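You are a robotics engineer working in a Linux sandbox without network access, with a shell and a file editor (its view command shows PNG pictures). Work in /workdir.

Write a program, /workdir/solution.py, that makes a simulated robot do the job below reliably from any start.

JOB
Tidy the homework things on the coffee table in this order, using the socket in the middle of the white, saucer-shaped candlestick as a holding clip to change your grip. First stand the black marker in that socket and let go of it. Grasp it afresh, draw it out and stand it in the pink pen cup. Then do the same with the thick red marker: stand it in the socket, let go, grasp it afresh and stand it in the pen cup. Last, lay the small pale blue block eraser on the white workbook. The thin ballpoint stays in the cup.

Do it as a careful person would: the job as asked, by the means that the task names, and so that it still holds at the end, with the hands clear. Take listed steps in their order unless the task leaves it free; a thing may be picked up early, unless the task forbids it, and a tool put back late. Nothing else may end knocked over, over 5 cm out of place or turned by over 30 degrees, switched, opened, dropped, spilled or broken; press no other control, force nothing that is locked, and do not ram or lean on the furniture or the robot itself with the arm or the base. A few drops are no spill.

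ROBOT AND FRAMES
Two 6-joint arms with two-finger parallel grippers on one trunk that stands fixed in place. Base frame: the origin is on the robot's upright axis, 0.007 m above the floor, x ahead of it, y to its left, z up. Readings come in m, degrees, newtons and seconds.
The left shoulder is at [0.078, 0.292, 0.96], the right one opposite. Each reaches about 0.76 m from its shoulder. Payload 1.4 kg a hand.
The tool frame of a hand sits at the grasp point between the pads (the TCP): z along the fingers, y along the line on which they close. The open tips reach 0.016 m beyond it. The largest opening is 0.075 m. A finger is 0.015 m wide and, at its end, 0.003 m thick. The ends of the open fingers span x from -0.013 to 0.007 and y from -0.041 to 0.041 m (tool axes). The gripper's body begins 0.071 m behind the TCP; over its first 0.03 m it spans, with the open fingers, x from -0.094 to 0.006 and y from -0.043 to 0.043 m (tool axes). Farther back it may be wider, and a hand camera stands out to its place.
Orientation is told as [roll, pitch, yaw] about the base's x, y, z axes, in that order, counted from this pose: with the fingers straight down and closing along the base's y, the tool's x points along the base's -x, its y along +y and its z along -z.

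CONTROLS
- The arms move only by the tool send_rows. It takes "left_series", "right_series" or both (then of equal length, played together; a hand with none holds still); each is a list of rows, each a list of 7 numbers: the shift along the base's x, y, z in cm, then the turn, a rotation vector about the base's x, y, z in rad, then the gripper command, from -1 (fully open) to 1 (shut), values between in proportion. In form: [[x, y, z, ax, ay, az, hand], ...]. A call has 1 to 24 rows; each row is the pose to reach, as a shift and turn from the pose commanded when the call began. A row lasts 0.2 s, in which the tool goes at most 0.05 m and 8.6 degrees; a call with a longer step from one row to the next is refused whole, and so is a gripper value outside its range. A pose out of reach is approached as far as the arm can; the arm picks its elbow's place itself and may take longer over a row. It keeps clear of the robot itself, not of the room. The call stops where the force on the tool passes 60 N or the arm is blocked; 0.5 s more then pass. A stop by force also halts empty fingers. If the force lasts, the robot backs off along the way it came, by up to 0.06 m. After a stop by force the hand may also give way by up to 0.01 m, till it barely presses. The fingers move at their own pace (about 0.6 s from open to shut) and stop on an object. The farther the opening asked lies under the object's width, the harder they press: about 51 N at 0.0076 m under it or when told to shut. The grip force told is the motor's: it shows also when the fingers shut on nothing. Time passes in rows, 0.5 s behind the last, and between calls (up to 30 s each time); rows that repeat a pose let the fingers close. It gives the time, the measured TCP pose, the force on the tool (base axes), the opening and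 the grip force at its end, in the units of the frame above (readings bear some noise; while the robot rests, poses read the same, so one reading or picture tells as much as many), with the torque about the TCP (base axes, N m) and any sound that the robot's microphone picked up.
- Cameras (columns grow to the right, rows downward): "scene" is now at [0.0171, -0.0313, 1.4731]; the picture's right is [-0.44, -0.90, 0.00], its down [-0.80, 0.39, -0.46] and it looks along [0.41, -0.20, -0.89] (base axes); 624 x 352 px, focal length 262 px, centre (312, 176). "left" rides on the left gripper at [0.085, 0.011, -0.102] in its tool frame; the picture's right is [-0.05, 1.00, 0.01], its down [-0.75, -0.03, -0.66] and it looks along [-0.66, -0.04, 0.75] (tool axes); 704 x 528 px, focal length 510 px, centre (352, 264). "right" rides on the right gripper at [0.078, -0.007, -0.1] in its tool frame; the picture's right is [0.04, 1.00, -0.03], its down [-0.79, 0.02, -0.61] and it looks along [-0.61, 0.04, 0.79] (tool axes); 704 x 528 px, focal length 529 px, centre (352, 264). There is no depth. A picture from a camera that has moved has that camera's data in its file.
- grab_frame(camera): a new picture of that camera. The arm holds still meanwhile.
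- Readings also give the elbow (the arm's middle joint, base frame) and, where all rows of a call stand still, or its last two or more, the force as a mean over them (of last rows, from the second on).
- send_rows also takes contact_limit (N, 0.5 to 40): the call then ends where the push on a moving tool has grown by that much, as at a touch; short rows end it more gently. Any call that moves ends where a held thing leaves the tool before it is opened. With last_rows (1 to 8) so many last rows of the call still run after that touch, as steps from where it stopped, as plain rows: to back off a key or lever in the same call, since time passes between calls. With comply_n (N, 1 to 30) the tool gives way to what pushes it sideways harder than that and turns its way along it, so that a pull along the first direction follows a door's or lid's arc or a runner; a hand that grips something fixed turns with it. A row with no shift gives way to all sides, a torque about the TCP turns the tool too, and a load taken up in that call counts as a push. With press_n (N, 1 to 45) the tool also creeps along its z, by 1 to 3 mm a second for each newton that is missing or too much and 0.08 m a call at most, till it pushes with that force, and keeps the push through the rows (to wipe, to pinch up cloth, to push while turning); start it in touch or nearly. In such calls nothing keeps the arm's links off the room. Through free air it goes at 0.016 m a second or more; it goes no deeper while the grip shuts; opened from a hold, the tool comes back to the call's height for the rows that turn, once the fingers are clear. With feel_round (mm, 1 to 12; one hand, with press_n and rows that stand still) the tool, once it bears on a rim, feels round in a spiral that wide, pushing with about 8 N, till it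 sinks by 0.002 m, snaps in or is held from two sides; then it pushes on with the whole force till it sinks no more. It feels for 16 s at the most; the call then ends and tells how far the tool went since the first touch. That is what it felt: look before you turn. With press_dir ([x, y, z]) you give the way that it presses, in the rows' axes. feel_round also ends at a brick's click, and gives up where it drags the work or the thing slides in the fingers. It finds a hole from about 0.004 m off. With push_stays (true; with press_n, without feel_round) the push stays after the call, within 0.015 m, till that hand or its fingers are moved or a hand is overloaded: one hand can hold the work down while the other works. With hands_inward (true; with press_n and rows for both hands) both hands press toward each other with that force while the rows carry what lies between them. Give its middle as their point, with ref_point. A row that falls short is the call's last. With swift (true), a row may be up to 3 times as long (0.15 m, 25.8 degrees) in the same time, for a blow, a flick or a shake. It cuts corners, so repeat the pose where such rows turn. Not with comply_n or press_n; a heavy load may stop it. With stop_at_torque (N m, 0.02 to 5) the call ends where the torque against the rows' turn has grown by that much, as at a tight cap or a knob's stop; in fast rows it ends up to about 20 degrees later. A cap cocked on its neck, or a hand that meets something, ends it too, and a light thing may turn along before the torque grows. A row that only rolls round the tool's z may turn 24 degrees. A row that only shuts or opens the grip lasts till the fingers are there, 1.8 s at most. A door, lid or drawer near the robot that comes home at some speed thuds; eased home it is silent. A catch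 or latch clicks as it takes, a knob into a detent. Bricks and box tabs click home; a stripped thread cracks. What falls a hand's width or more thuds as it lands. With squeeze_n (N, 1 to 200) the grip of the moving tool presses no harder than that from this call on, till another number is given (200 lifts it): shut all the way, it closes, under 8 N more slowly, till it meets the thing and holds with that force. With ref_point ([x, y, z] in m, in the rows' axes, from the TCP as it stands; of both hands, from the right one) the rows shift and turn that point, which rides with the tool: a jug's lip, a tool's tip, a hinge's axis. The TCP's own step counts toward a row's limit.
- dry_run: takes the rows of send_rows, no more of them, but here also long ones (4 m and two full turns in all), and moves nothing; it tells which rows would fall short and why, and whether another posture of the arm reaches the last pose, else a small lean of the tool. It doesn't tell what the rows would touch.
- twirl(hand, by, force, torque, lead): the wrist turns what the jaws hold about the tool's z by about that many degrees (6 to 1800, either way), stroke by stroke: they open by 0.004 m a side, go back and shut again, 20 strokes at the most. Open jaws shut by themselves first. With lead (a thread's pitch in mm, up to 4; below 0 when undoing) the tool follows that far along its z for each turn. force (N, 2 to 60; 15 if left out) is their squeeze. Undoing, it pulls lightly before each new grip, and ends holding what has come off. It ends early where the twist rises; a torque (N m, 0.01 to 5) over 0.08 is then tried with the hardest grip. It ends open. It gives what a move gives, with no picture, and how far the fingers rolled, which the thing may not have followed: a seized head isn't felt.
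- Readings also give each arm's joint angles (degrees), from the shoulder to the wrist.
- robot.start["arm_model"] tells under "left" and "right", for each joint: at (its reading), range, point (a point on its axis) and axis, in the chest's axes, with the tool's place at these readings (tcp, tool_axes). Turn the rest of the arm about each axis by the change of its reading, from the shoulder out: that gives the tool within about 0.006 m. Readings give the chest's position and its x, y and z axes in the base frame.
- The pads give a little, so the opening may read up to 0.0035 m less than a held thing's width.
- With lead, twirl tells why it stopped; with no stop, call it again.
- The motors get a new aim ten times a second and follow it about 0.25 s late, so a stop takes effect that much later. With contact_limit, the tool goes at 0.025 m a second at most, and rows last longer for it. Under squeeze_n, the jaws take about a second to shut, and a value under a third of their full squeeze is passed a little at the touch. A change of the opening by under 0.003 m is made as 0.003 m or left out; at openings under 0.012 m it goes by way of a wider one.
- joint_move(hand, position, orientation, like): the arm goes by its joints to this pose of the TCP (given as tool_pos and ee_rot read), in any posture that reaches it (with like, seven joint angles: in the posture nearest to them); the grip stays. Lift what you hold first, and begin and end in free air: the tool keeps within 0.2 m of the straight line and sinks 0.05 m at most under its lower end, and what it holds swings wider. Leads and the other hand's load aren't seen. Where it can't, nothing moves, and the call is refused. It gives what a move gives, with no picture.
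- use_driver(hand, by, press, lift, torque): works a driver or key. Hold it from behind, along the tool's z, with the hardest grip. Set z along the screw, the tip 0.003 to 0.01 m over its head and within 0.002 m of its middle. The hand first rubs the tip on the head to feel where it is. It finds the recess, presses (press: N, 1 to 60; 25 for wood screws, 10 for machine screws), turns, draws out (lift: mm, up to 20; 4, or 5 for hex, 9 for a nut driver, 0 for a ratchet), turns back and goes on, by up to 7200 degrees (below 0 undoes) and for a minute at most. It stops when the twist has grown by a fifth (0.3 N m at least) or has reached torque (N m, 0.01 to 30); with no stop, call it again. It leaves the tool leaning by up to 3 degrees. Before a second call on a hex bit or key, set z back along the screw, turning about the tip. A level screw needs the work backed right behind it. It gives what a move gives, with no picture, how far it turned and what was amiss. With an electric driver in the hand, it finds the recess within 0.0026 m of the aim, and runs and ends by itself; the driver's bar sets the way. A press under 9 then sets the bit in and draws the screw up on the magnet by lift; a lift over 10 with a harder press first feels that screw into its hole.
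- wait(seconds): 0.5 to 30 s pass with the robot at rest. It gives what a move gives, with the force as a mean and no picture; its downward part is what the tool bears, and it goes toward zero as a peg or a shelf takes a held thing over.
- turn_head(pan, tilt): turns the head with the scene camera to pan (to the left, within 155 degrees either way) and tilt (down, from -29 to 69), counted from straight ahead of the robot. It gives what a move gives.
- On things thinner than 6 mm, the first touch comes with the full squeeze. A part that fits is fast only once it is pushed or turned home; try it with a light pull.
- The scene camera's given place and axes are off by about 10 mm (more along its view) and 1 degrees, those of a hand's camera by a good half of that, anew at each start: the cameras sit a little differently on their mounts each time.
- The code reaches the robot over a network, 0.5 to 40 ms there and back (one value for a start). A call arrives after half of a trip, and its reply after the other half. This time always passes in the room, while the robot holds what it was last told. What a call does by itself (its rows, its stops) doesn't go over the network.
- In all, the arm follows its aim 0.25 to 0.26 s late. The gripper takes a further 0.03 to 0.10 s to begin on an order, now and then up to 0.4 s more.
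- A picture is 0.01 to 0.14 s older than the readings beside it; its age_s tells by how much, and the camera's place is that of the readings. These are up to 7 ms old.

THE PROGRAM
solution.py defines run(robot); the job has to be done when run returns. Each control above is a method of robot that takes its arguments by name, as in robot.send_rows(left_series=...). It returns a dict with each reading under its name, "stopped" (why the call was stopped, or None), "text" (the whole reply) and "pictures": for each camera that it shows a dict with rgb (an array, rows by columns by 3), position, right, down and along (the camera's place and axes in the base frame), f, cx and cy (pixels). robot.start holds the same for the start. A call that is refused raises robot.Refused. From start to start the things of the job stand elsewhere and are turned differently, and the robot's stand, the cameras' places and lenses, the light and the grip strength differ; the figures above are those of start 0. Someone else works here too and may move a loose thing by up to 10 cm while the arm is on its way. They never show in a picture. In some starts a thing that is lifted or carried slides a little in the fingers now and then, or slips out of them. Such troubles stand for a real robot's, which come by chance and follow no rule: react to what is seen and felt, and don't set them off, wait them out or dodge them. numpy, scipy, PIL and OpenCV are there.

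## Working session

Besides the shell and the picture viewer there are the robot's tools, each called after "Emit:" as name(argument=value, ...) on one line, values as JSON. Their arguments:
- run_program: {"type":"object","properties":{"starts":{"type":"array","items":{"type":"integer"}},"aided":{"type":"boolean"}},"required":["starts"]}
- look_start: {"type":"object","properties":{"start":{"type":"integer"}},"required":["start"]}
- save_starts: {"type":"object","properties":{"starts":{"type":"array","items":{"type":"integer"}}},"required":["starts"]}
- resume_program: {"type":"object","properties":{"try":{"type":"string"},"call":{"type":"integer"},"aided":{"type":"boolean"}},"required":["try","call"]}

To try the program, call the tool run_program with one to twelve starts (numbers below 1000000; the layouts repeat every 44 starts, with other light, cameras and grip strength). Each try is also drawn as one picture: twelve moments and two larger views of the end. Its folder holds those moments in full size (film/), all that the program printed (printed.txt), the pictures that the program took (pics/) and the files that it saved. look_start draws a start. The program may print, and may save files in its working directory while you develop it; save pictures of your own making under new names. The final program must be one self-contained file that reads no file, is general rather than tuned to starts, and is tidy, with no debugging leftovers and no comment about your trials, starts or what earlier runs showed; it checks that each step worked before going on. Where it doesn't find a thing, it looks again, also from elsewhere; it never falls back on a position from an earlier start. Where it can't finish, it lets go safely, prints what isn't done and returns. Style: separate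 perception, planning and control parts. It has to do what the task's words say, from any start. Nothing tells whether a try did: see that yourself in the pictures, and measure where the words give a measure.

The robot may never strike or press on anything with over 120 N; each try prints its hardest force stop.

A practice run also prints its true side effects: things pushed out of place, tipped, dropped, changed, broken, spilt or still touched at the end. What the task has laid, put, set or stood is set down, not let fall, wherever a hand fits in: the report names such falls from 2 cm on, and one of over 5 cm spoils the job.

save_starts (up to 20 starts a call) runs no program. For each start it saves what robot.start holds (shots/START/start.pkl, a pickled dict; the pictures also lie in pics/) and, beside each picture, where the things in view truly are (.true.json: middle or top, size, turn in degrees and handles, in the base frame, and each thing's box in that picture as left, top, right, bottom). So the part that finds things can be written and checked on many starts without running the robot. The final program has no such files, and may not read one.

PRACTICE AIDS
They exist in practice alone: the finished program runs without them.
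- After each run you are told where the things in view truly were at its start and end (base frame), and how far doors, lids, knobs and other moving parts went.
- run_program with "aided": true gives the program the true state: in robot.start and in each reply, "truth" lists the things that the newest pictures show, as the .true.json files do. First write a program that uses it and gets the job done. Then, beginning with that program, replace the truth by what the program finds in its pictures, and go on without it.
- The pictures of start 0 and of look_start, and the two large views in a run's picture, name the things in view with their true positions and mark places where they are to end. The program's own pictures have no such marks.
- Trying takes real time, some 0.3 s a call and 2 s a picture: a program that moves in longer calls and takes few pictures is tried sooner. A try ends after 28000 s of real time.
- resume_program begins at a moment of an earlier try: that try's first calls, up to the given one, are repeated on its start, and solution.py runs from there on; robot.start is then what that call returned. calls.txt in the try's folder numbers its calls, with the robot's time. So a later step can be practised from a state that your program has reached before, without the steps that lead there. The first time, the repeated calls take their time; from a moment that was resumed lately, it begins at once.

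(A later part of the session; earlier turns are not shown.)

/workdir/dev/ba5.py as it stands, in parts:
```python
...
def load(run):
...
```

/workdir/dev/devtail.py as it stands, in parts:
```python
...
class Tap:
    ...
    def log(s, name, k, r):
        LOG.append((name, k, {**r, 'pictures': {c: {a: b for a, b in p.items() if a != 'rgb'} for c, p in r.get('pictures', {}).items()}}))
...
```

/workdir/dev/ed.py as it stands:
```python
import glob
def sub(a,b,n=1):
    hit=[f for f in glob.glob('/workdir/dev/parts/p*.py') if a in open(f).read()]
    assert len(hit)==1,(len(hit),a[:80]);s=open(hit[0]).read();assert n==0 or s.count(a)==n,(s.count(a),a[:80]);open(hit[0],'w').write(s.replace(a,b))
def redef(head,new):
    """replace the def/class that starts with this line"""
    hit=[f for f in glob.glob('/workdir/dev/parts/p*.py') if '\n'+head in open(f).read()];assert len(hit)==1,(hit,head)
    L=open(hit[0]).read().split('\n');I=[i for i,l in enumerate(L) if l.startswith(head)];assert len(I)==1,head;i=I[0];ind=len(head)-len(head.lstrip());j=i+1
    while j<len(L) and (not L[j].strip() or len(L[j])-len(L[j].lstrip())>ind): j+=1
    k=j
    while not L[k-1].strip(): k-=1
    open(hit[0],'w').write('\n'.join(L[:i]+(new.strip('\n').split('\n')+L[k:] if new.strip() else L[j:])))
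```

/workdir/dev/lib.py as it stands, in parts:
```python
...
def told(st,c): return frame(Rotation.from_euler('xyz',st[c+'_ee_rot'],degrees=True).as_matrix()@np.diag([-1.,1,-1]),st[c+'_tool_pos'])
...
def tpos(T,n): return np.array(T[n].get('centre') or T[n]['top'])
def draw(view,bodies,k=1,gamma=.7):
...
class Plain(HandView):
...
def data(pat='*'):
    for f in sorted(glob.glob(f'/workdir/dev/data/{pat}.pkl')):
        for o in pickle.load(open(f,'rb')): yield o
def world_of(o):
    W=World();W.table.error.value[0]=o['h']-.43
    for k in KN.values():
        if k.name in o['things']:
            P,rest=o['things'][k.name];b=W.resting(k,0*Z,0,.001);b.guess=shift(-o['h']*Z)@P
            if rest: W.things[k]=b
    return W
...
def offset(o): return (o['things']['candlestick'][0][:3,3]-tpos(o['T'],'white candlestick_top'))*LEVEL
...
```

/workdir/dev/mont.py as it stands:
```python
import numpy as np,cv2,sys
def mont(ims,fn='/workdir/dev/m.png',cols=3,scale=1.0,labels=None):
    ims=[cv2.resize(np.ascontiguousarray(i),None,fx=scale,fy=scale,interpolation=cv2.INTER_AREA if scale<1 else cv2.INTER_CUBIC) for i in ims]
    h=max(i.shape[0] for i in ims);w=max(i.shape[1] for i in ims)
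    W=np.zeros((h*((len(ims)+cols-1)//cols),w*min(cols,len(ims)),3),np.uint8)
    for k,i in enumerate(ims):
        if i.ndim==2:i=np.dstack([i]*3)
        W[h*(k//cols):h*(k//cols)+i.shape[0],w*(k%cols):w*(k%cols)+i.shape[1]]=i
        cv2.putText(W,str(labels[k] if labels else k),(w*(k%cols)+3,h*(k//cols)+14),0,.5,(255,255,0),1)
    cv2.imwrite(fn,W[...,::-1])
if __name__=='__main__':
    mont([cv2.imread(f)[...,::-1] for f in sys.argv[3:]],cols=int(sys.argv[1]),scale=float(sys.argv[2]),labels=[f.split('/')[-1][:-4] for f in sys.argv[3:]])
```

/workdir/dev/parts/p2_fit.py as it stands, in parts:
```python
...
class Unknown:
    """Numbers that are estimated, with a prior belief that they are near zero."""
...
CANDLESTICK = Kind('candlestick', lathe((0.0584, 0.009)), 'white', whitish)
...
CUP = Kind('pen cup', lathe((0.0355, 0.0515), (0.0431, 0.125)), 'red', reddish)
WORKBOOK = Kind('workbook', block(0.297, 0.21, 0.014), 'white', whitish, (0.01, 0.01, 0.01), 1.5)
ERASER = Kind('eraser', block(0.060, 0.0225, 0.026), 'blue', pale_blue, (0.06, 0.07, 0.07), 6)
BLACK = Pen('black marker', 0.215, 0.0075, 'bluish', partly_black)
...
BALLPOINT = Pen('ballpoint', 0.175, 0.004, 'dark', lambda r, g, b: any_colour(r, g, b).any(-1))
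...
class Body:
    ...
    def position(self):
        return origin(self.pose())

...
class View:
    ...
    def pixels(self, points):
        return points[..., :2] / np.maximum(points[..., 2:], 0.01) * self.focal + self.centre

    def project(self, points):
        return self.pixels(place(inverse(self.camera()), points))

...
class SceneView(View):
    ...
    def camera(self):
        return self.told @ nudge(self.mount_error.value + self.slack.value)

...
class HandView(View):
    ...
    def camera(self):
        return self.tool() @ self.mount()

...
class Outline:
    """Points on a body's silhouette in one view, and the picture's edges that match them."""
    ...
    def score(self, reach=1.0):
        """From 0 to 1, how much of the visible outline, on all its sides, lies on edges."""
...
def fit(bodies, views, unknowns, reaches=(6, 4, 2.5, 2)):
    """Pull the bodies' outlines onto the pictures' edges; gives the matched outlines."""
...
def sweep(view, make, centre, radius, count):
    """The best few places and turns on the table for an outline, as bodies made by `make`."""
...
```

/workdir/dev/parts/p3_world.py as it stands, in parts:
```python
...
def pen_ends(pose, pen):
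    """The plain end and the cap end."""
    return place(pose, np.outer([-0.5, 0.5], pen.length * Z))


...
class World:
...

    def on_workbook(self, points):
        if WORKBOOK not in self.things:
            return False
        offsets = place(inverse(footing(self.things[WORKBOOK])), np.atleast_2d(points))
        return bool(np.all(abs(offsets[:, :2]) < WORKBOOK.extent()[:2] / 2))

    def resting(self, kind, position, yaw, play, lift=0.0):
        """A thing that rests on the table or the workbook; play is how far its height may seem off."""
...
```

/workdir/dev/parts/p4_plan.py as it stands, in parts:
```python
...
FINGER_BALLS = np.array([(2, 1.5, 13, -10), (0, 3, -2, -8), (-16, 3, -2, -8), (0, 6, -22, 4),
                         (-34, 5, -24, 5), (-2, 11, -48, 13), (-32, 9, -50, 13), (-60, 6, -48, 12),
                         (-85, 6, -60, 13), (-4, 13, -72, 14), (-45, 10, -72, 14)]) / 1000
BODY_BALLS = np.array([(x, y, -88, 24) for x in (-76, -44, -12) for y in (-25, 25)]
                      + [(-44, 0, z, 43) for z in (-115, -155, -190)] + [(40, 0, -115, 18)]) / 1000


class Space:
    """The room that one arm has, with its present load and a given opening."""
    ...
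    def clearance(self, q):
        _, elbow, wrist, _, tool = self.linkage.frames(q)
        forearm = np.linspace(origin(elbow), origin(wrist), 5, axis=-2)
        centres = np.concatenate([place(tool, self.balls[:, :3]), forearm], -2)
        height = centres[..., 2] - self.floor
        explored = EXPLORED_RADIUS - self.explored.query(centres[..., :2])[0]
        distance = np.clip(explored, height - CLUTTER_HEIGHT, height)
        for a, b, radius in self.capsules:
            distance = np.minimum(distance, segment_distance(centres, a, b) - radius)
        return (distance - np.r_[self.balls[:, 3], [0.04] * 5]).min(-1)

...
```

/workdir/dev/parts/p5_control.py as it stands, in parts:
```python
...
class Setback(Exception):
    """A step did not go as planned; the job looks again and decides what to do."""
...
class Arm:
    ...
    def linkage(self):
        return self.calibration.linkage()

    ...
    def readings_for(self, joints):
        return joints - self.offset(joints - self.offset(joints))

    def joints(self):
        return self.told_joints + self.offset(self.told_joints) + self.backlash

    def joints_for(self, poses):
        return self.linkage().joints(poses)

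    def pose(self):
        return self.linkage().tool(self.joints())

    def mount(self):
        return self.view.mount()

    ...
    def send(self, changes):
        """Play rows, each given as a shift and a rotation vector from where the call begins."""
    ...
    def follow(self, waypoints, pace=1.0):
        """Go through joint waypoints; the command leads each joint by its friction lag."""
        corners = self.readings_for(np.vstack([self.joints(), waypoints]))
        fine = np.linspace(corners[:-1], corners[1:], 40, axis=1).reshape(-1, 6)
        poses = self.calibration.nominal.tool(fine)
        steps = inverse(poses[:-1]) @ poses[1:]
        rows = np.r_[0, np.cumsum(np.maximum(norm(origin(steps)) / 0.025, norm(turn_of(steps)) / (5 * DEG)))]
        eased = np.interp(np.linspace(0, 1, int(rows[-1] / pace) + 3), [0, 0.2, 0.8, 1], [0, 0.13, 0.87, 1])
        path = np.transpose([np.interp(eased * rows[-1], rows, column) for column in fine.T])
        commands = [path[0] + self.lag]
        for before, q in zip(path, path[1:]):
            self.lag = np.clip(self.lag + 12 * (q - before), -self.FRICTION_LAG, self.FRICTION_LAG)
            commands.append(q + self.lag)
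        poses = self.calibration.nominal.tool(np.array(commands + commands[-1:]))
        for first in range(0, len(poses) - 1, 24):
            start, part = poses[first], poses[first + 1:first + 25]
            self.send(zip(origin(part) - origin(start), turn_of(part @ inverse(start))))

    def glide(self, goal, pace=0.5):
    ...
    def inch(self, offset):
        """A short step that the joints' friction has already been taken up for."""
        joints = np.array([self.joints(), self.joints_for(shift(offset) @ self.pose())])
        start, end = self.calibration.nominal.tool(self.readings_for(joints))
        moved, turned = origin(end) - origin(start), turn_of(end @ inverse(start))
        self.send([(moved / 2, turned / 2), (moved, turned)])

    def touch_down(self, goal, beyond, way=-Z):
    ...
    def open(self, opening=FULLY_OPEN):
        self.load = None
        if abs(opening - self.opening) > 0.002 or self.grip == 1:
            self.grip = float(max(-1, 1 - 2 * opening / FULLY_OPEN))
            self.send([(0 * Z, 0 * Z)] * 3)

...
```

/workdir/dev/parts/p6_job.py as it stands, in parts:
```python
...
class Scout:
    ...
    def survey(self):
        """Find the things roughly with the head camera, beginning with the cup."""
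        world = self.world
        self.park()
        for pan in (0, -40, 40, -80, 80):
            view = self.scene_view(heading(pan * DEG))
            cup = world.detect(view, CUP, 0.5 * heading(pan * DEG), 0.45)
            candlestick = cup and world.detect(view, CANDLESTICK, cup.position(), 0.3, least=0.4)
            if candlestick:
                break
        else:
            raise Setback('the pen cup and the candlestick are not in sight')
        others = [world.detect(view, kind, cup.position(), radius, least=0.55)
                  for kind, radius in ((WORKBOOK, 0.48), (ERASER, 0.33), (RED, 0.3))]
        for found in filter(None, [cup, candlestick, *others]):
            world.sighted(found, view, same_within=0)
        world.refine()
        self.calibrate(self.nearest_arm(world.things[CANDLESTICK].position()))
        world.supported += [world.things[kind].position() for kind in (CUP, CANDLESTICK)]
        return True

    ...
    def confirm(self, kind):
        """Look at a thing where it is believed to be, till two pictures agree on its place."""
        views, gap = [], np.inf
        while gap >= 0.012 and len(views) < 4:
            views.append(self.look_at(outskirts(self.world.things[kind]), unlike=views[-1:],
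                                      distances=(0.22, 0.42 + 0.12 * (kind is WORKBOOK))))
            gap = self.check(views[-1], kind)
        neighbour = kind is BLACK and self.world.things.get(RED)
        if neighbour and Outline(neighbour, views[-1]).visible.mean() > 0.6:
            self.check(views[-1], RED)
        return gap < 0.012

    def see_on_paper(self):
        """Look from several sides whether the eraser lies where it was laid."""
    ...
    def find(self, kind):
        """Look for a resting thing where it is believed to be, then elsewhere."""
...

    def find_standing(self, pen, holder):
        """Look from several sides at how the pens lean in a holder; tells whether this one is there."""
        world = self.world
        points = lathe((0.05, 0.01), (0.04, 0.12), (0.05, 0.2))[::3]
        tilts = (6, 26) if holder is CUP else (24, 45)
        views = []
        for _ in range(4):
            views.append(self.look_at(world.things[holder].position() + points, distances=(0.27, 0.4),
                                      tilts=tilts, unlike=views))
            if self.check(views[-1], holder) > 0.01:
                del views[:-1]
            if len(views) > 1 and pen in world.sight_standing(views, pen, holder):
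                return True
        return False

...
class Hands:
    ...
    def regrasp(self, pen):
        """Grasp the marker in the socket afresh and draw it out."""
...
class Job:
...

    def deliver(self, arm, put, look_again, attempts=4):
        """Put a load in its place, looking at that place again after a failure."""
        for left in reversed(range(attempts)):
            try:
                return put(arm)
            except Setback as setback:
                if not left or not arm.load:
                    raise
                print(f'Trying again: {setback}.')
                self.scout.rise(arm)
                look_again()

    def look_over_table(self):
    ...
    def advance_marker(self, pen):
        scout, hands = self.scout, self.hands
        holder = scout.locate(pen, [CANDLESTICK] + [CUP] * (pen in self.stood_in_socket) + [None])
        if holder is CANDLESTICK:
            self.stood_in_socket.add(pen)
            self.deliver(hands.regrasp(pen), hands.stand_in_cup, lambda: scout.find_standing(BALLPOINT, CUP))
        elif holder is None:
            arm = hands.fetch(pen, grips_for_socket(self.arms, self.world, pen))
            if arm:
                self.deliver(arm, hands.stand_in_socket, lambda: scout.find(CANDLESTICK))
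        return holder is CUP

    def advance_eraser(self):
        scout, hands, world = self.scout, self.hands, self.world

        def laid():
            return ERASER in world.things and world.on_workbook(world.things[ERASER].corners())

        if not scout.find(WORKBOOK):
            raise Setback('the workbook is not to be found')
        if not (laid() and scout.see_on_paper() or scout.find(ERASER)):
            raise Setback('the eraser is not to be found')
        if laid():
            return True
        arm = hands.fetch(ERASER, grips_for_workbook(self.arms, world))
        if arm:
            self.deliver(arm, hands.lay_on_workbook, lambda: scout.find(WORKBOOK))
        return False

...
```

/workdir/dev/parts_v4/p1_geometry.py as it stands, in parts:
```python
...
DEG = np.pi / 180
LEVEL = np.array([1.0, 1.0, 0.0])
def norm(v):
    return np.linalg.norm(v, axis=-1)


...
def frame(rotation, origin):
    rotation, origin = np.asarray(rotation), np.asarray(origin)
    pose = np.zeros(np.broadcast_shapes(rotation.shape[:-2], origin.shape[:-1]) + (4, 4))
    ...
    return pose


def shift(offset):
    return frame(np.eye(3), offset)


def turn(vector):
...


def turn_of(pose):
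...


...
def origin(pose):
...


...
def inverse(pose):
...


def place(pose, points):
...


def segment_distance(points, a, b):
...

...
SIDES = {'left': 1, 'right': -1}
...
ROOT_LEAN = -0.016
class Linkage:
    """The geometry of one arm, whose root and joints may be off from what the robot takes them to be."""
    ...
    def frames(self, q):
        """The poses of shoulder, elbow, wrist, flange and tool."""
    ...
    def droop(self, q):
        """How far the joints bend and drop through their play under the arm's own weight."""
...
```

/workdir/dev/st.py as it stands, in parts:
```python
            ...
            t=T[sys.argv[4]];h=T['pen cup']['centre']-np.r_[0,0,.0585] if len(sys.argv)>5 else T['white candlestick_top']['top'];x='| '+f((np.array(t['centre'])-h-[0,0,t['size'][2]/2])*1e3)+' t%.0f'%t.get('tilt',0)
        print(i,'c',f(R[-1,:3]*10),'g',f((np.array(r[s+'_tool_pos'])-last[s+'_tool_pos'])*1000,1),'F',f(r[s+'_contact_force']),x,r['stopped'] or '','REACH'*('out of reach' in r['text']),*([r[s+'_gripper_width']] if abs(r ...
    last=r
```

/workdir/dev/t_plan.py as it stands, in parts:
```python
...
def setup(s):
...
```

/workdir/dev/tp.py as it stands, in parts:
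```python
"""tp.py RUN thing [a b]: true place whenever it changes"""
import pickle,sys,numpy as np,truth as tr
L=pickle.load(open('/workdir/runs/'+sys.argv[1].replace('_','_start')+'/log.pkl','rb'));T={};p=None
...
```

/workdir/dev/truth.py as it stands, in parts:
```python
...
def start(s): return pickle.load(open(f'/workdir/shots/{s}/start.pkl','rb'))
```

View /workdir/dev/m.png

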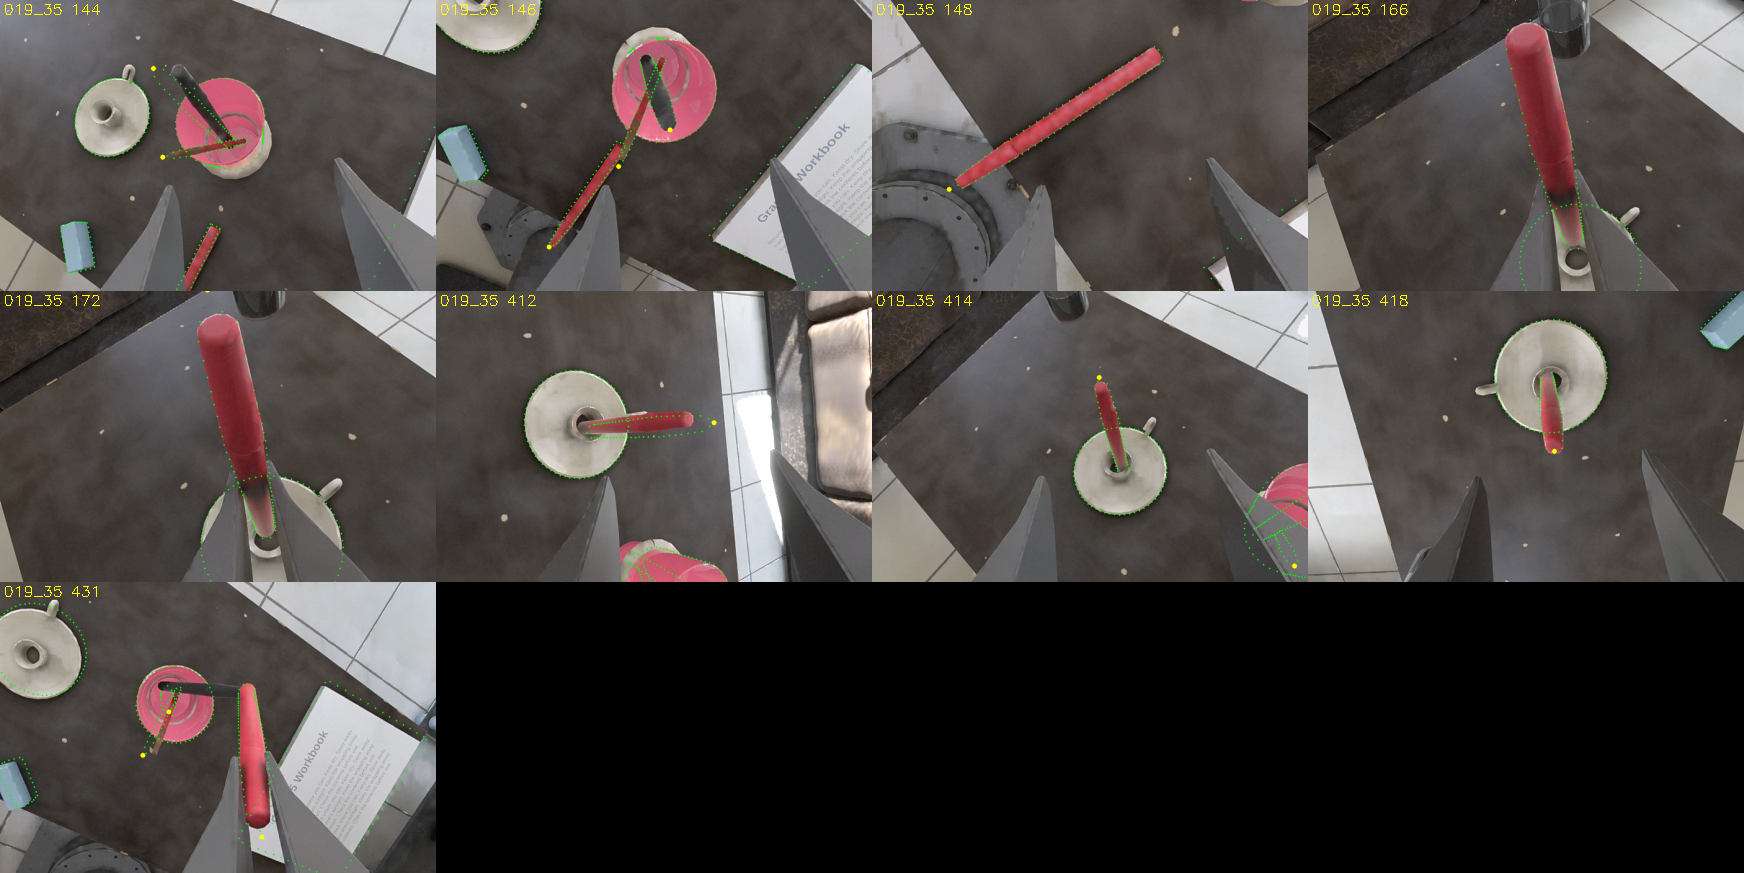

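```bash
cd /workdir/dev && export OMP_NUM_THREADS=1 && python3 - <<'EOF'
from lib import *
L=pickle.load(open('/workdir/runs/019_start35/log.pkl','rb'))
for i in range(427,434):
    n,k,r=L[i]
    if n=='send_rows': print(i,len(k['left_series']),r['t'],r['left_joint angles'],Linkage('left').joints(told(r,'left'))/DEG,[l for l in r['text'].split('\n') if not l.split(':')[0].startswith(('left_','right_','t','chest','head'))])
D={o['i']:o for o in data('019_start35')};o=D[172];W=world_of(o)
tool=shift(origin(told(L[178][2],'left'))-origin(told(L[171][2],'left')))@o['tool']
top=pen_ends(o['things']['black marker'][0],BLACK)[1];ttop=tpos(o['T'],'black')+offset(o)+.1075*Z
print(top*1e3,ttop*1e3,o['h'],place(inverse(tool),top[None])*1e3,o['q']/DEG)
b=place(tool,BODY_BALLS[:,:3]);print((segment_distance(b,*pen_ends(o['things']['black marker'][0],BLACK))-BODY_BALLS[:,3]-.0075)*1e3)
EOF
```

```text
427 5 638.0 [0.7, 78.1, 0.0, 51.4, 49.6, 81.2, 89.7] [ -0.7  78.1  37.6  63.3  -8.8 -89.7] ["left joints allow a turn about the tool's z of: [40.0, -20.0]"]
428 24 643.5 [23.0, 63.5, 0.0, 57.5, 52.3, 92.9, -1.8] [-23.   63.6  43.5  66.2   3.    1.8] ["left joints allow a turn about the tool's z of: [120.0, -120.0]"]
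429 24 648.9 [35.7, 60.7, 0.0, 56.5, 43.2, 102.8, -106.8] [-35.7  60.8  42.6  57.1  12.8 106.7] ["left joints allow a turn about the tool's z of: [10.0, -50.0]"]
430 2 649.9 [35.7, 62.2, 0.0, 55.3, 41.7, 103.1, -109.8] [-35.7  62.3  41.4  55.5  13.2 109.7] ["left joints allow a turn about the tool's z of: [0.0, -50.0]"]
432 9 652.6 [35.3, 73.2, 0.0, 58.0, 52.0, 101.1, -110.5] [-35.3  73.2  44.3  65.7  11.1 110.6] ["left joints allow a turn about the tool's z of: [0.0, -50.0]", 'heard: thud']
433 9 654.9 [35.7, 66.5, 0.0, 58.1, 43.9, 102.6, -109.5] [-35.7  66.5  44.3  57.6  12.5 109.5] ["left joints allow a turn about the tool's z of: [0.0, -50.0]", 'heard: thud, thud']
[574.7  60.3 662.2] [573.5  59.2 662.5] 0.4432689059735477 [[  15.4  118.7 -148. ]] [-28.6 100.   44.1  21.7  61.2 106.1]
[112.3  62.5 114.1  65.2 117.5  70.2  68.1  73.   84.9 100.2]
```

```bash
cd /workdir/dev && export OMP_NUM_THREADS=1 && sed -i 's/>0.004: print(i,c.round(3),{k:v for k,v in t.items() if k in(.tilt.,.yaw.,.turn.)},end=/>float(os.environ.get("TH",.004)): print(i,*(c*1e3).round().astype(int),"t%d"%t.get("tilt",0),end=/; s/import pickle,sys/import os,pickle,sys/' tp.py; for k in black 'pen cup' ballpoint 'white cand'; do TH=0.0009 python3 tp.py 019_35 "$k" 140 431; done; ls ../runs/019_start35/film; python3 - <<'EOF'
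import pickle
L=pickle.load(open('/workdir/runs/019_start35/log.pkl','rb'))
for i in (176,177,178,179,404,405,406,407): r=L[i][2];print(i,r['t'],r['left_joint angles'],r['left_contact_force'],r['left_ft_torque'],r['left_elbow'])
print(L[429][1]['left_series'][::4]);print(L[429][2]['text'][:200])
EOF
```

```text
140 580 62 555 t1; 141 583 60 555 t0; 163 583 61 555 t0; 384 584 61 555 t0; 404 585 60 555 t0; 405 586 60 555 t0; 406 589 60 555 t0; 407 588 59 555 t0; 409 561 58 553 t15; 429 611 35 553 t15; 430 614 34 551 t19; 
140 580 49 506 t0; 299 581 49 506 t0; 404 582 49 506 t0; 405 584 49 506 t0; 406 586 48 506 t0; 409 586 47 506 t0; 429 586 48 506 t0; 430 588 47 507 t2; 
140 561 54 530 t22; 201 562 54 530 t22; 284 561 53 530 t22; 320 561 52 530 t22; 431 574 46 528 t25; 
140 564 239 449 t0; 299 565 238 449 t0; 300 564 239 449 t0; 317 565 237 449 t0; 318 562 238 449 t0; 384 563 238 449 t0; 385 561 238 449 t0; 404 562 238 449 t0; 405 562 237 449 t0; 406 565 236 449 t0; 407 567 235 449 t0; 408 568 234 449 t0; 
00_0s.png
01_53s.png
02_108s.png
03_226s.png
04_350s.png
05_535s.png
06_740s.png
07_916s.png
08_1129s.png
09_1547s.png
10_1902s.png
11_2229s.png
176 306.8 [28.7, 103.3, 0.0, 53.3, 8.7, 151.6, -106.0] [-4.5, 1.2, 3.5] [-0.02, 0.01, -0.04] [0.3032, 0.1671, 0.8991]
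177 307.7 [28.7, 104.5, 0.0, 51.6, 9.2, 151.6, -106.0] [-4.4, 3.6, 3.2] [-0.06, 0.02, -0.03] [0.3018, 0.1681, 0.894]
178 308.7 [28.8, 105.0, 0.0, 50.6, 9.3, 151.6, -106.0] [-7.3, 5.9, 8.5] [-0.08, -0.04, -0.05] [0.3011, 0.168, 0.8919]
179 309.6 [28.7, 105.6, 0.0, 49.3, 9.3, 151.6, -106.0] [-4.2, 3.3, 6.0] [-0.05, -0.05, -0.03] [0.3009, 0.168, 0.8891]
404 595.7 [29.1, 106.6, 0.0, 49.6, 7.7, 151.2, -106.8] [-3.5, 2.9, 5.6] [0.0, -0.08, 0.02] [0.299, 0.1671, 0.885]
405 596.8 [29.1, 106.9, 0.0, 49.0, 7.7, 151.2, -106.8] [-3.7, 2.6, 5.8] [-0.02, -0.1, 0.01] [0.2979, 0.1681, 0.8831]
406 597.9 [29.1, 107.7, 0.0, 47.6, 7.6, 151.2, -107.0] [-5.5, 3.5, 8.4] [-0.02, -0.11, 0.05] [0.297, 0.1679, 0.8797]
407 598.8 [29.1, 108.1, 0.0, 47.0, 7.3, 151.2, -107.0] [-4.3, 4.2, 7.6] [-0.03, -0.15, 0.01] [0.297, 0.168, 0.8781]
[[-0.08853788030726006, -0.15501965169795323, 0.396935209238114, 0.01741101472082497, -0.004716960910686077, -0.10163243020510145, 1.0], [-0.17995110461743735, -0.9901034244967077, 2.0647408593128636, 0.09147231672644184, -0.022077944782616425, -0.5074291993621551, 1.0], [-0.012084187784111577, -2.3148482541296853, 3.8436584339894497, 0.1727913335293425, -0.03640766982464922, -0.9119364275804109, 1.0], [0.1504673581688376, -4.238184858789854, 5.688626111913697, 0.2618395516600995, -0.04665708836010873, -1.314936462504868, 1.0], [0.24532090109654625, -6.0689695014513205, 5.711743676711767, 0.3353405511318191, -0.02880680343506003, -1.6337164020838981, 1.0], [2.6843057802235504, -6.582206973398755, 2.734752367657356, 0.3982162951477108, -0.006639955180172265, -1.8306080319786564, 1.0]]
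t: 648.9
left_tool_pos: [0.5792, 0.0227, 0.8209]
left_ee_rot: [15.8, 17.2, -137.8]
left_contact_force: [-4.1, 1.7, 7.9]
left_ft_torque: [-0.28, -0.28, 0.04]
left_gripper_width: 0.0119
left_grip_force:
```

View /workdir/runs/019_start35/film.png

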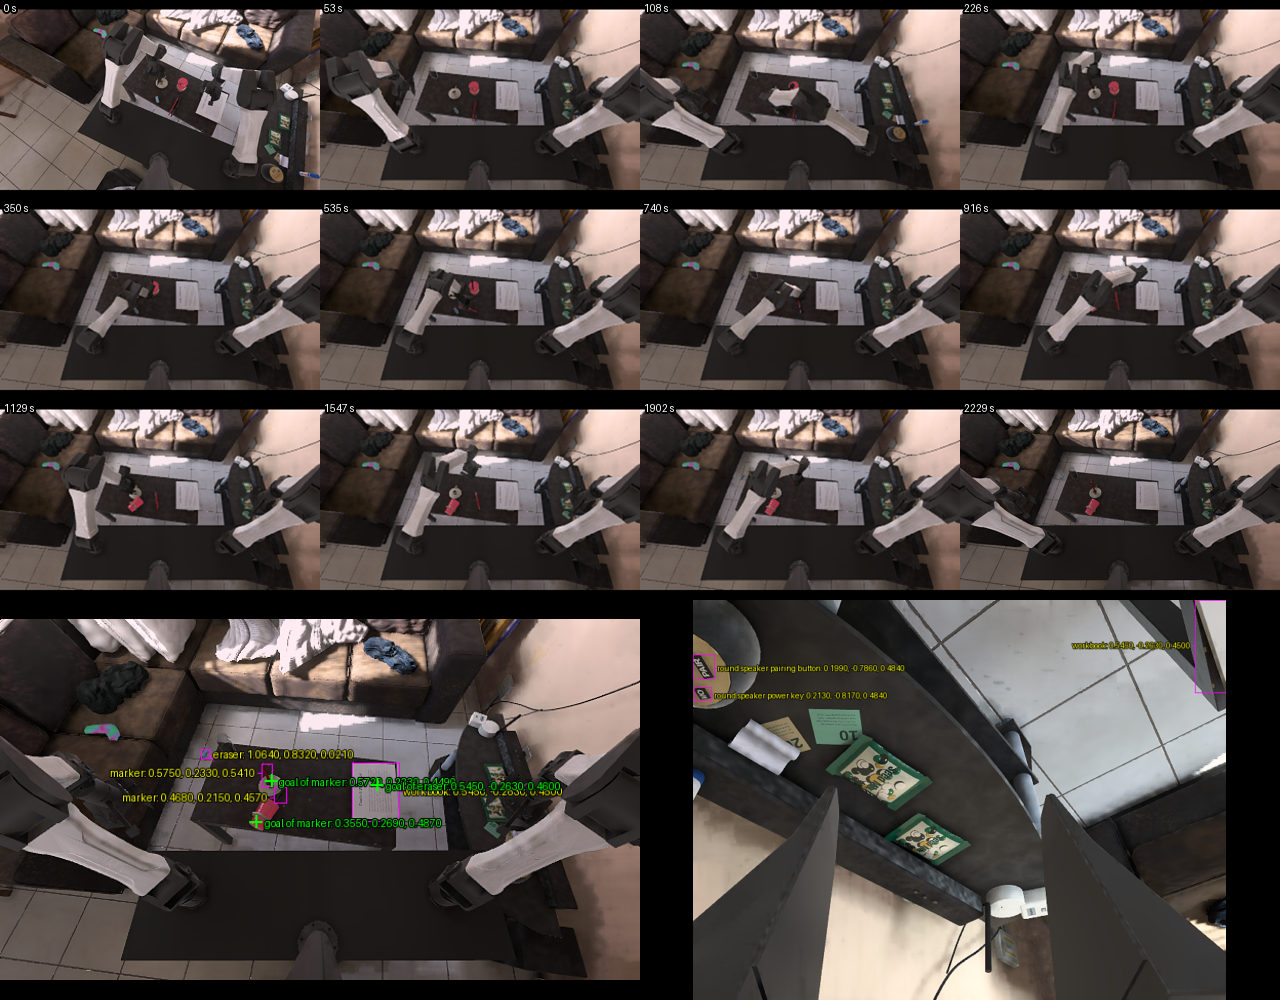

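```bash
cd /workdir/dev && export OMP_NUM_THREADS=1 && cat > t_balls.py <<'EOF'
from t_plan import *
ims=[]
EX=np.array([(-45,0,0,36),(-72,0,0,36),(-50,0,-40,36)])/1000
def show(pic,st,side,opening,mount):
    v=SceneView(pic,Unknown(*[1]*6));Lk=Linkage(side,turn(ROOT_LEAN*Y));q=Linkage(side).joints(told(st,side));F=Lk.frames(q+Lk.droop(q))
    fin=FINGER_BALLS+[0,opening/2,0,0];B=np.vstack([fin,fin*[1,-1,1,1],BODY_BALLS,np.r_[origin(mount),.022]])
    S=[(place(F[4],B[:,:3]),B[:,3],(0,255,0)),(np.linspace(origin(F[1]),origin(F[2]),5),[.04]*5,(0,200,255)),(place(F[3],EX[:,:3]),EX[:,3],(255,60,60))]
    c=v.project(origin(F[3])[None])[0];k=4;im=cv2.resize(cv2.getRectSubPix(((v.rgb/255.)**.55*255).astype(np.uint8),(110,110),tuple(map(float,c))),None,fx=k,fy=k,interpolation=cv2.INTER_CUBIC)
    for P,R_,col in S:
        for p,r in zip(P,R_):
            pc=place(inverse(v.camera()),p[None])[0];u=(v.pixels(pc)-c+55)*k
            cv2.circle(im,tuple(u.astype(int).tolist()),max(1,int(r/pc[2]*v.focal*k)),col,1)
    return im
for s,side in((13,'left'),(57,'left'),(35,'right'),(0,'right'),(5,'left'),(33,'right'),(20,'left'),(38,'left')):
    T,A,W=setup(s);st=tr.start(s);ims.append(show(st['pictures']['scene'],st,side,.075,A[side].mount()))
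mont(ims,cols=4,scale=1)
EOF
python3 t_balls.py
```

```text
(no output)
```

View /workdir/dev/m.png

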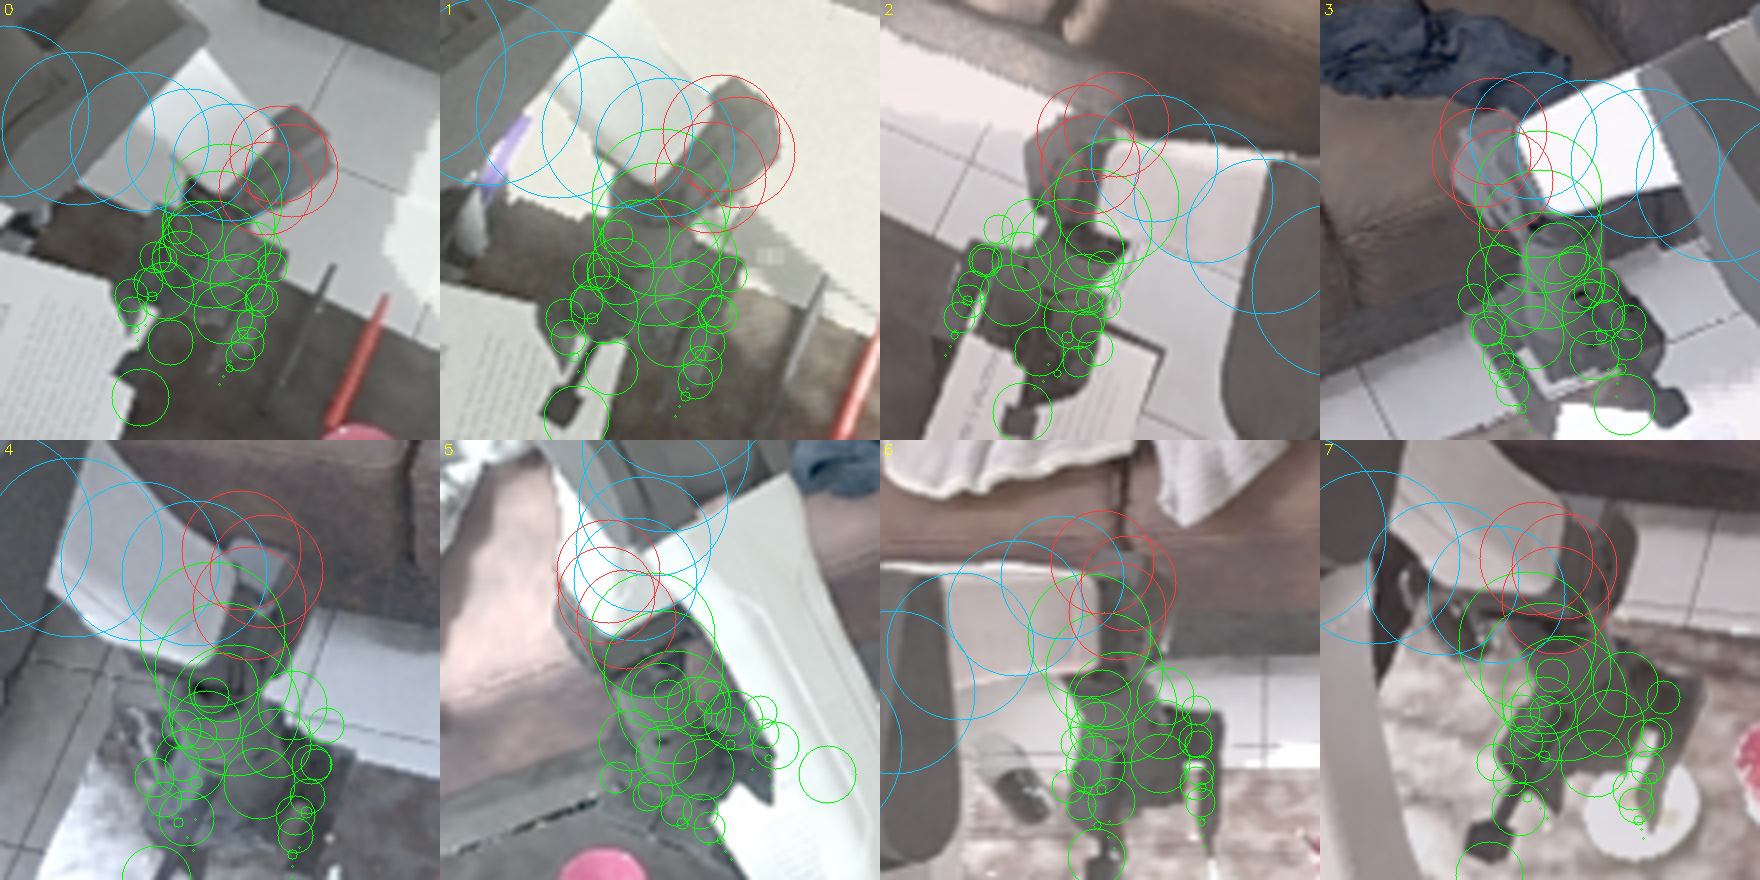

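```bash
cd /workdir/dev && export OMP_NUM_THREADS=1 && cat > t_dev.py <<'EOF'
from lib import *
for d in sorted(glob.glob('../runs/'+sys.argv[1]+'_start*')):
    if not os.path.exists(d+'/log.pkl'): continue
    L=pickle.load(open(d+'/log.pkl','rb'));C={s:told(L[0][2],s) for s in SIDES};E=[];last={s:np.zeros(6) for s in SIDES}
    for i,(n,k,r) in enumerate(L):
        if n!='send_rows': continue
        s='left' if 'left_series' in k else 'right';R=np.array(k[s+'_series'][-1])
        C[s]=frame((turn(R[3:6])@C[s])[:3,:3],origin(C[s])+R[:3]/100);Lk=Linkage(s);dq=(Lk.joints(C[s])-Lk.joints(told(r,s)))/DEG
        E.append((norm(origin(C[s])-origin(told(r,s)))*1e3,norm(turn_of(C[s]@inverse(told(r,s))))/DEG,i,'out of reach' in r['text']))
    E=np.array(E);a=E[:,0].argmax();b=E[:,1].argmax()
    print(d[9:].replace('start',''),'%.0f/%.0f@%d %.1f/%.1f@%d'%(np.median(E[:,0]),E[a,0],E[a,2],np.median(E[:,1]),E[b,1],E[b,2]),*E[E[:,3]>0,2].astype(int),end=' | ')
EOF
python3 t_dev.py '01[689]'
```

```text
16_1 10/76@140 1.1/9.3@140 139 140 | 16_12 5/15@149 0.7/1.4@245 | 16_13 5/15@58 0.7/1.9@61 | 16_14 5/14@270 0.7/1.5@101 | 16_15 5/14@22 0.7/1.7@203 | 16_17 10/39@320 1.0/2.8@290 | 16_18 6/13@129 0.7/1.4@175 | 16_19 4/13@187 0.7/1.5@239 | 16_3 5/14@173 0.7/1.7@173 | 16_5 5/18@56 0.7/3.1@56 | 16_6 5/12@291 0.7/1.9@212 | 16_7 5/16@87 0.7/2.2@87 | 18_13 6/16@194 0.7/1.8@196 | 18_16 6/15@346 0.7/1.9@166 | 18_2 5/15@129 0.6/1.6@206 | 18_20 5/14@294 0.6/1.5@294 | 18_21 5/16@170 0.6/2.9@171 | 18_22 5/13@290 0.6/1.4@292 | 18_23 8/15@202 0.7/1.7@43 72 | 18_24 5/13@253 0.7/1.6@253 | 18_25 5/12@290 0.7/1.7@290 | 18_26 5/17@207 0.7/1.8@266 | 18_27 5/16@73 0.6/1.6@73 | 18_32 6/16@185 0.7/1.9@186 | 19_28 6/13@200 0.7/1.6@200 | 19_29 5/12@75 0.7/1.6@128 | 19_30 5/14@288 0.7/1.4@290 | 19_31 6/13@325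 0.7/2.0@210 | 19_33 5/12@75 0.6/1.4@13 | 19_34 5/15@444 0.7/1.9@216 | 19_35 11/244@760 1.3/100.3@1032 783 | 19_36 5/17@299 0.7/1.6@299 | 19_37 6/16@250 0.7/1.7@250 | 19_38 10/23@244 1.0/1.9@244 126 | 19_39 6/19@173 0.8/2.2@173 | 19_40 5/11@134 0.6/1.3@111 | 
```

```bash
cd /workdir/dev && export OMP_NUM_THREADS=1 && cat > e20.py <<'EOF'
from ed import *
sub('''                      + [(-44, 0, z, 43) for z in (-115, -155, -190)] + [(40, 0, -115, 18)]) / 1000
''','''                      + [(-44, 0, z, 43) for z in (-115, -155, -190)] + [(40, 0, -115, 18)]) / 1000
WRIST_MOTOR = np.array([(-45, 0, 0), (-72, 0, 0), (-50, 0, -40)]) / 1000  # in the flange's axes
LINK_RADIUS = 0.04
''')
sub('''        _, elbow, wrist, _, tool = self.linkage.frames(q)
''','''        _, elbow, wrist, flange, tool = self.linkage.frames(q)
''')
sub("np.concatenate([place(tool, self.balls[:, :3]), forearm], -2)","np.concatenate([place(tool, self.balls[:, :3]), place(flange, WRIST_MOTOR), forearm], -2)")
sub("np.r_[self.balls[:, 3], [0.04] * 5]","np.r_[self.balls[:, 3], [LINK_RADIUS] * 8]")
sub('''        poses = self.calibration.nominal.tool(np.array(commands + commands[-1:]))
        for first in range(0, len(poses) - 1, 24):
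            start, part = poses[first], poses[first + 1:first + 25]
            self.send(zip(origin(part) - origin(start), turn_of(part @ inverse(start))))
''','''        commands.append(commands[-1])
        for first in range(0, len(commands) - 1, 24):
            part = self.calibration.nominal.tool(commands[first:first + 25])
            self.play(part)
            if norm(origin(part[-1] - self.calibration.nominal.tool(self.told_joints))) > 0.035:
                self.play(part[::-1])
                raise Setback(f'the {self.side} arm was held up on its way')

    def play(self, poses):
        """Command these poses in turn; the first stands for the present command."""
        self.send(zip(origin(poses[1:] - poses[0]), turn_of(poses[1:] @ inverse(poses[0]))))
''')
sub('''        joints = np.array([self.joints(), self.joints_for(shift(offset) @ self.pose())])
        start, end = self.calibration.nominal.tool(self.readings_for(joints))
        moved, turned = origin(end) - origin(start), turn_of(end @ inverse(start))
        self.send([(moved / 2, turned / 2), (moved, turned)])
''','''        joints = np.linspace(self.joints(), self.joints_for(shift(offset) @ self.pose()), 3)
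        self.play(self.calibration.nominal.tool(self.readings_for(joints)))
''')
sub('''    def find_standing(self, pen, holder):''','''    def require(self, kind):
        """Find a thing anew; of the cup, also how the pens lean in it."""
        if not self.find(kind):
            raise Setback(f'the {kind.name} is not to be found')
        if kind is CUP:
            self.find_standing(BALLPOINT, CUP)

    def find_standing(self, pen, holder):''')
sub("def deliver(self, arm, put, look_again, attempts=4):","def deliver(self, arm, put, target, attempts=4):")
sub("                look_again()\n","                self.scout.require(target)\n")
sub('''            self.deliver(hands.regrasp(pen), hands.stand_in_cup, lambda: scout.find_standing(BALLPOINT, CUP))
''','''            scout.require(CUP)
            self.deliver(hands.regrasp(pen), hands.stand_in_cup, CUP)
''')
sub("lambda: scout.find(CANDLESTICK))","CANDLESTICK)")
sub("lambda: scout.find(WORKBOOK))","WORKBOOK)")
sub('''        if not scout.find(WORKBOOK):
            raise Setback('the workbook is not to be found')
        if not (laid() and scout.see_on_paper() or scout.find(ERASER)):
            raise Setback('the eraser is not to be found')
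''','''        scout.require(WORKBOOK)
        if not (laid() and scout.see_on_paper()):
            scout.require(ERASER)
''')
EOF
python3 e20.py; grep 'workbook\|plan_' ../runs/019_start34/trace.txt | grep -v 'check\|advance' | sed 's/workbook/w/g;s/ 0.[0-9]*00)/)/;s/ 0.4[0-9]*\]/]/;s/detect/d/' | tr -s ' ' | awk '$1<345 || $1>470' | tr '\n' ';'; python3 w.py 0.5 019_34:20-30 019_34:283-296 019_34:476-484
```

```text
 4 d(w [0.41 0.09]) -> None; 22 find(w) -> False; 22 glance(w); 26 d(w [0.42 0.08]) -> None; 29 d(w [ 0.25 -0.04 ]) -> None; 31 d(w [0.22 0.13]) -> w:0.60; 33 d(w [0.13 0.32]) -> w:0.71; 35 d(w [0.11 0.22]) -> None; 37 d(w [ 0.43 -0.13 ]) -> None; 39 d(w [0.35 0.28]) -> None; 41 d(w [0.62 0.01]) -> w:0.48; 43 d(w [ 0.72 -0.03 ]) -> None; 45 d(w [0.58 0.22]) -> None; 54 plan_pick(black marker) -> 0.0084 left; 99 plan_regrasp(black marker) -> 0.0119 left;148 plan_pick(red marker) -> 0.0017 left;148 plan_relay(red marker) -> 0.0120 left;178 plan_pick(red marker) -> 0.0120 left;222 plan_regrasp(red marker) -> 0.0119 left;263 find(w) -> False;265 d(w [ 0.72 -0.03 ]) -> None;265 glance(w);269 d(w [0.43 0.07]) -> None;272 d(w [ 0.26 -0.05 ]) -> None;274 d(w [0.23 0.13]) -> None;291 d(w [ 0.43 -0.14 ]) -> w:0.63;293 d(w [ 0.49 -0.22 ]) -> None;297 d(w [0.34 0.3 ]) -> None;299 d(w [0.6 0.03]) -> None;301 d(w [0.57 0.24]) -> w:0.57;305 d(w [0.75 0.16]) -> w:0.46;307 d(w [0.73 0.07]) -> None;307 find(w) -> False;309 d(w [0.73 0.07]) -> None;309 glance(w);313 d(w [0.41 0.11]) -> None;316 d(w [ 0.25 -0.03 ]) -> None;320 d(w [0.2 0.14]) -> w:0.50;322 d(w [0.08 0.31]) -> w:0.75;324 d(w [0.12 0.25]) -> None;329 d(w [ 0.42 -0.1 ]) -> w:0.72;331 d(w [ 0.49 -0.22 ]) -> None;335 d(w [0.32 0.3 ]) -> None;337 d(w [0.61 0.05]) -> None;339 d(w [0.56 0.25]) -> w:0.55;342 d(w [0.75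 0.15]) -> None;342 find(w) -> False;344 d(w [0.75 0.15]) -> None;344 glance(w);471 d(w [0.61 0.05]) -> None;473 d(w [0.56 0.25]) -> w:0.60;475 d(w [0.75 0.14]) -> None;475 find(w) -> True;477 d(w [0.75 0.14]) -> w:0.59;479 d(w [0.74 0.09]) -> w:0.46;482 d(w [ 0.72 -0.01 ]) -> w:0.51;484 plan_pick(eraser) -> -1.0000 left;484 plan_relay(eraser) -> -0.8651 left;
```

View /workdir/dev/m.png

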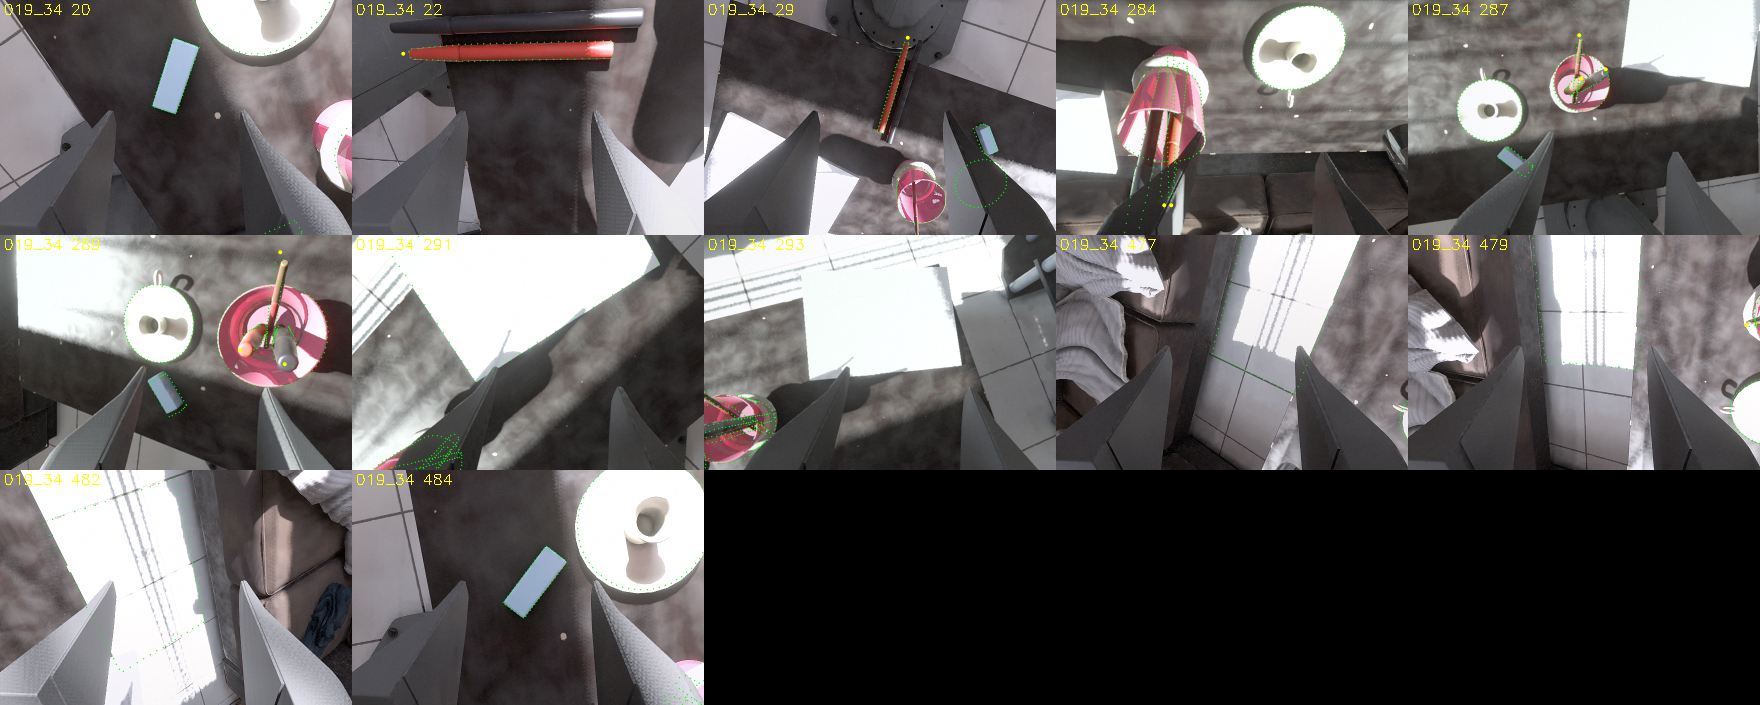

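```bash
cd /workdir/dev && export OMP_NUM_THREADS=1 && cat > t_wb0.py <<'EOF'
from lib import *
D={o['i']:o for o in data('019_start34')};ims=[];lab=[]
for i in (37,293,331):
    o=D[i];v=Plain(o);W=world_of(o);t=tpos(o['T'],'workbook')+offset(o)
    G=sweep(v,lambda at,yaw:W.resting(WORKBOOK,at,yaw,.005),t,.12,5);tb=W.resting(WORKBOOK,t,o['T']['workbook']['yaw']*DEG,.005)
    print(i,'true %.2f'%Outline(tb,v).score(),end=' ')
    for b in G+[tb]:
        fit([b],[v],[b.error]);O=Outline(b,v);print('%.2f/%.0f'%(O.score(),1e3*norm((b.position()-t)*LEVEL)),end=' ')
    print(tb.error.value*1e3);ims.append(draw(v,[tb],gamma=2))
P=sorted(glob.glob('../runs/019_start34/pics/*scene.png'))[1];ims.append(cv2.resize(cv2.imread(P)[20:240,170:463,::-1],(704,528),interpolation=cv2.INTER_CUBIC))
mont(ims,cols=2,scale=1)
EOF
python3 t_wb0.py
```

```text
37 true 0.31 0.26/62 0.35/3 0.18/50 0.17/49 0.17/46 0.35/3 [ -2.3  -1.4   2.1  -5.3  -4.2 -16.7]
293 true 0.21 0.44/4 0.28/62 0.26/58 0.21/39 0.27/68 0.44/4 [  3.2   2.7   4.6  -7.6  -3.7 -17.8]
331 true 0.11 0.42/7 0.25/63 0.22/55 0.29/41 0.19/16 0.42/7 [ -5.1   4.1   3.6  -4.1   4.7 -23.3]
```

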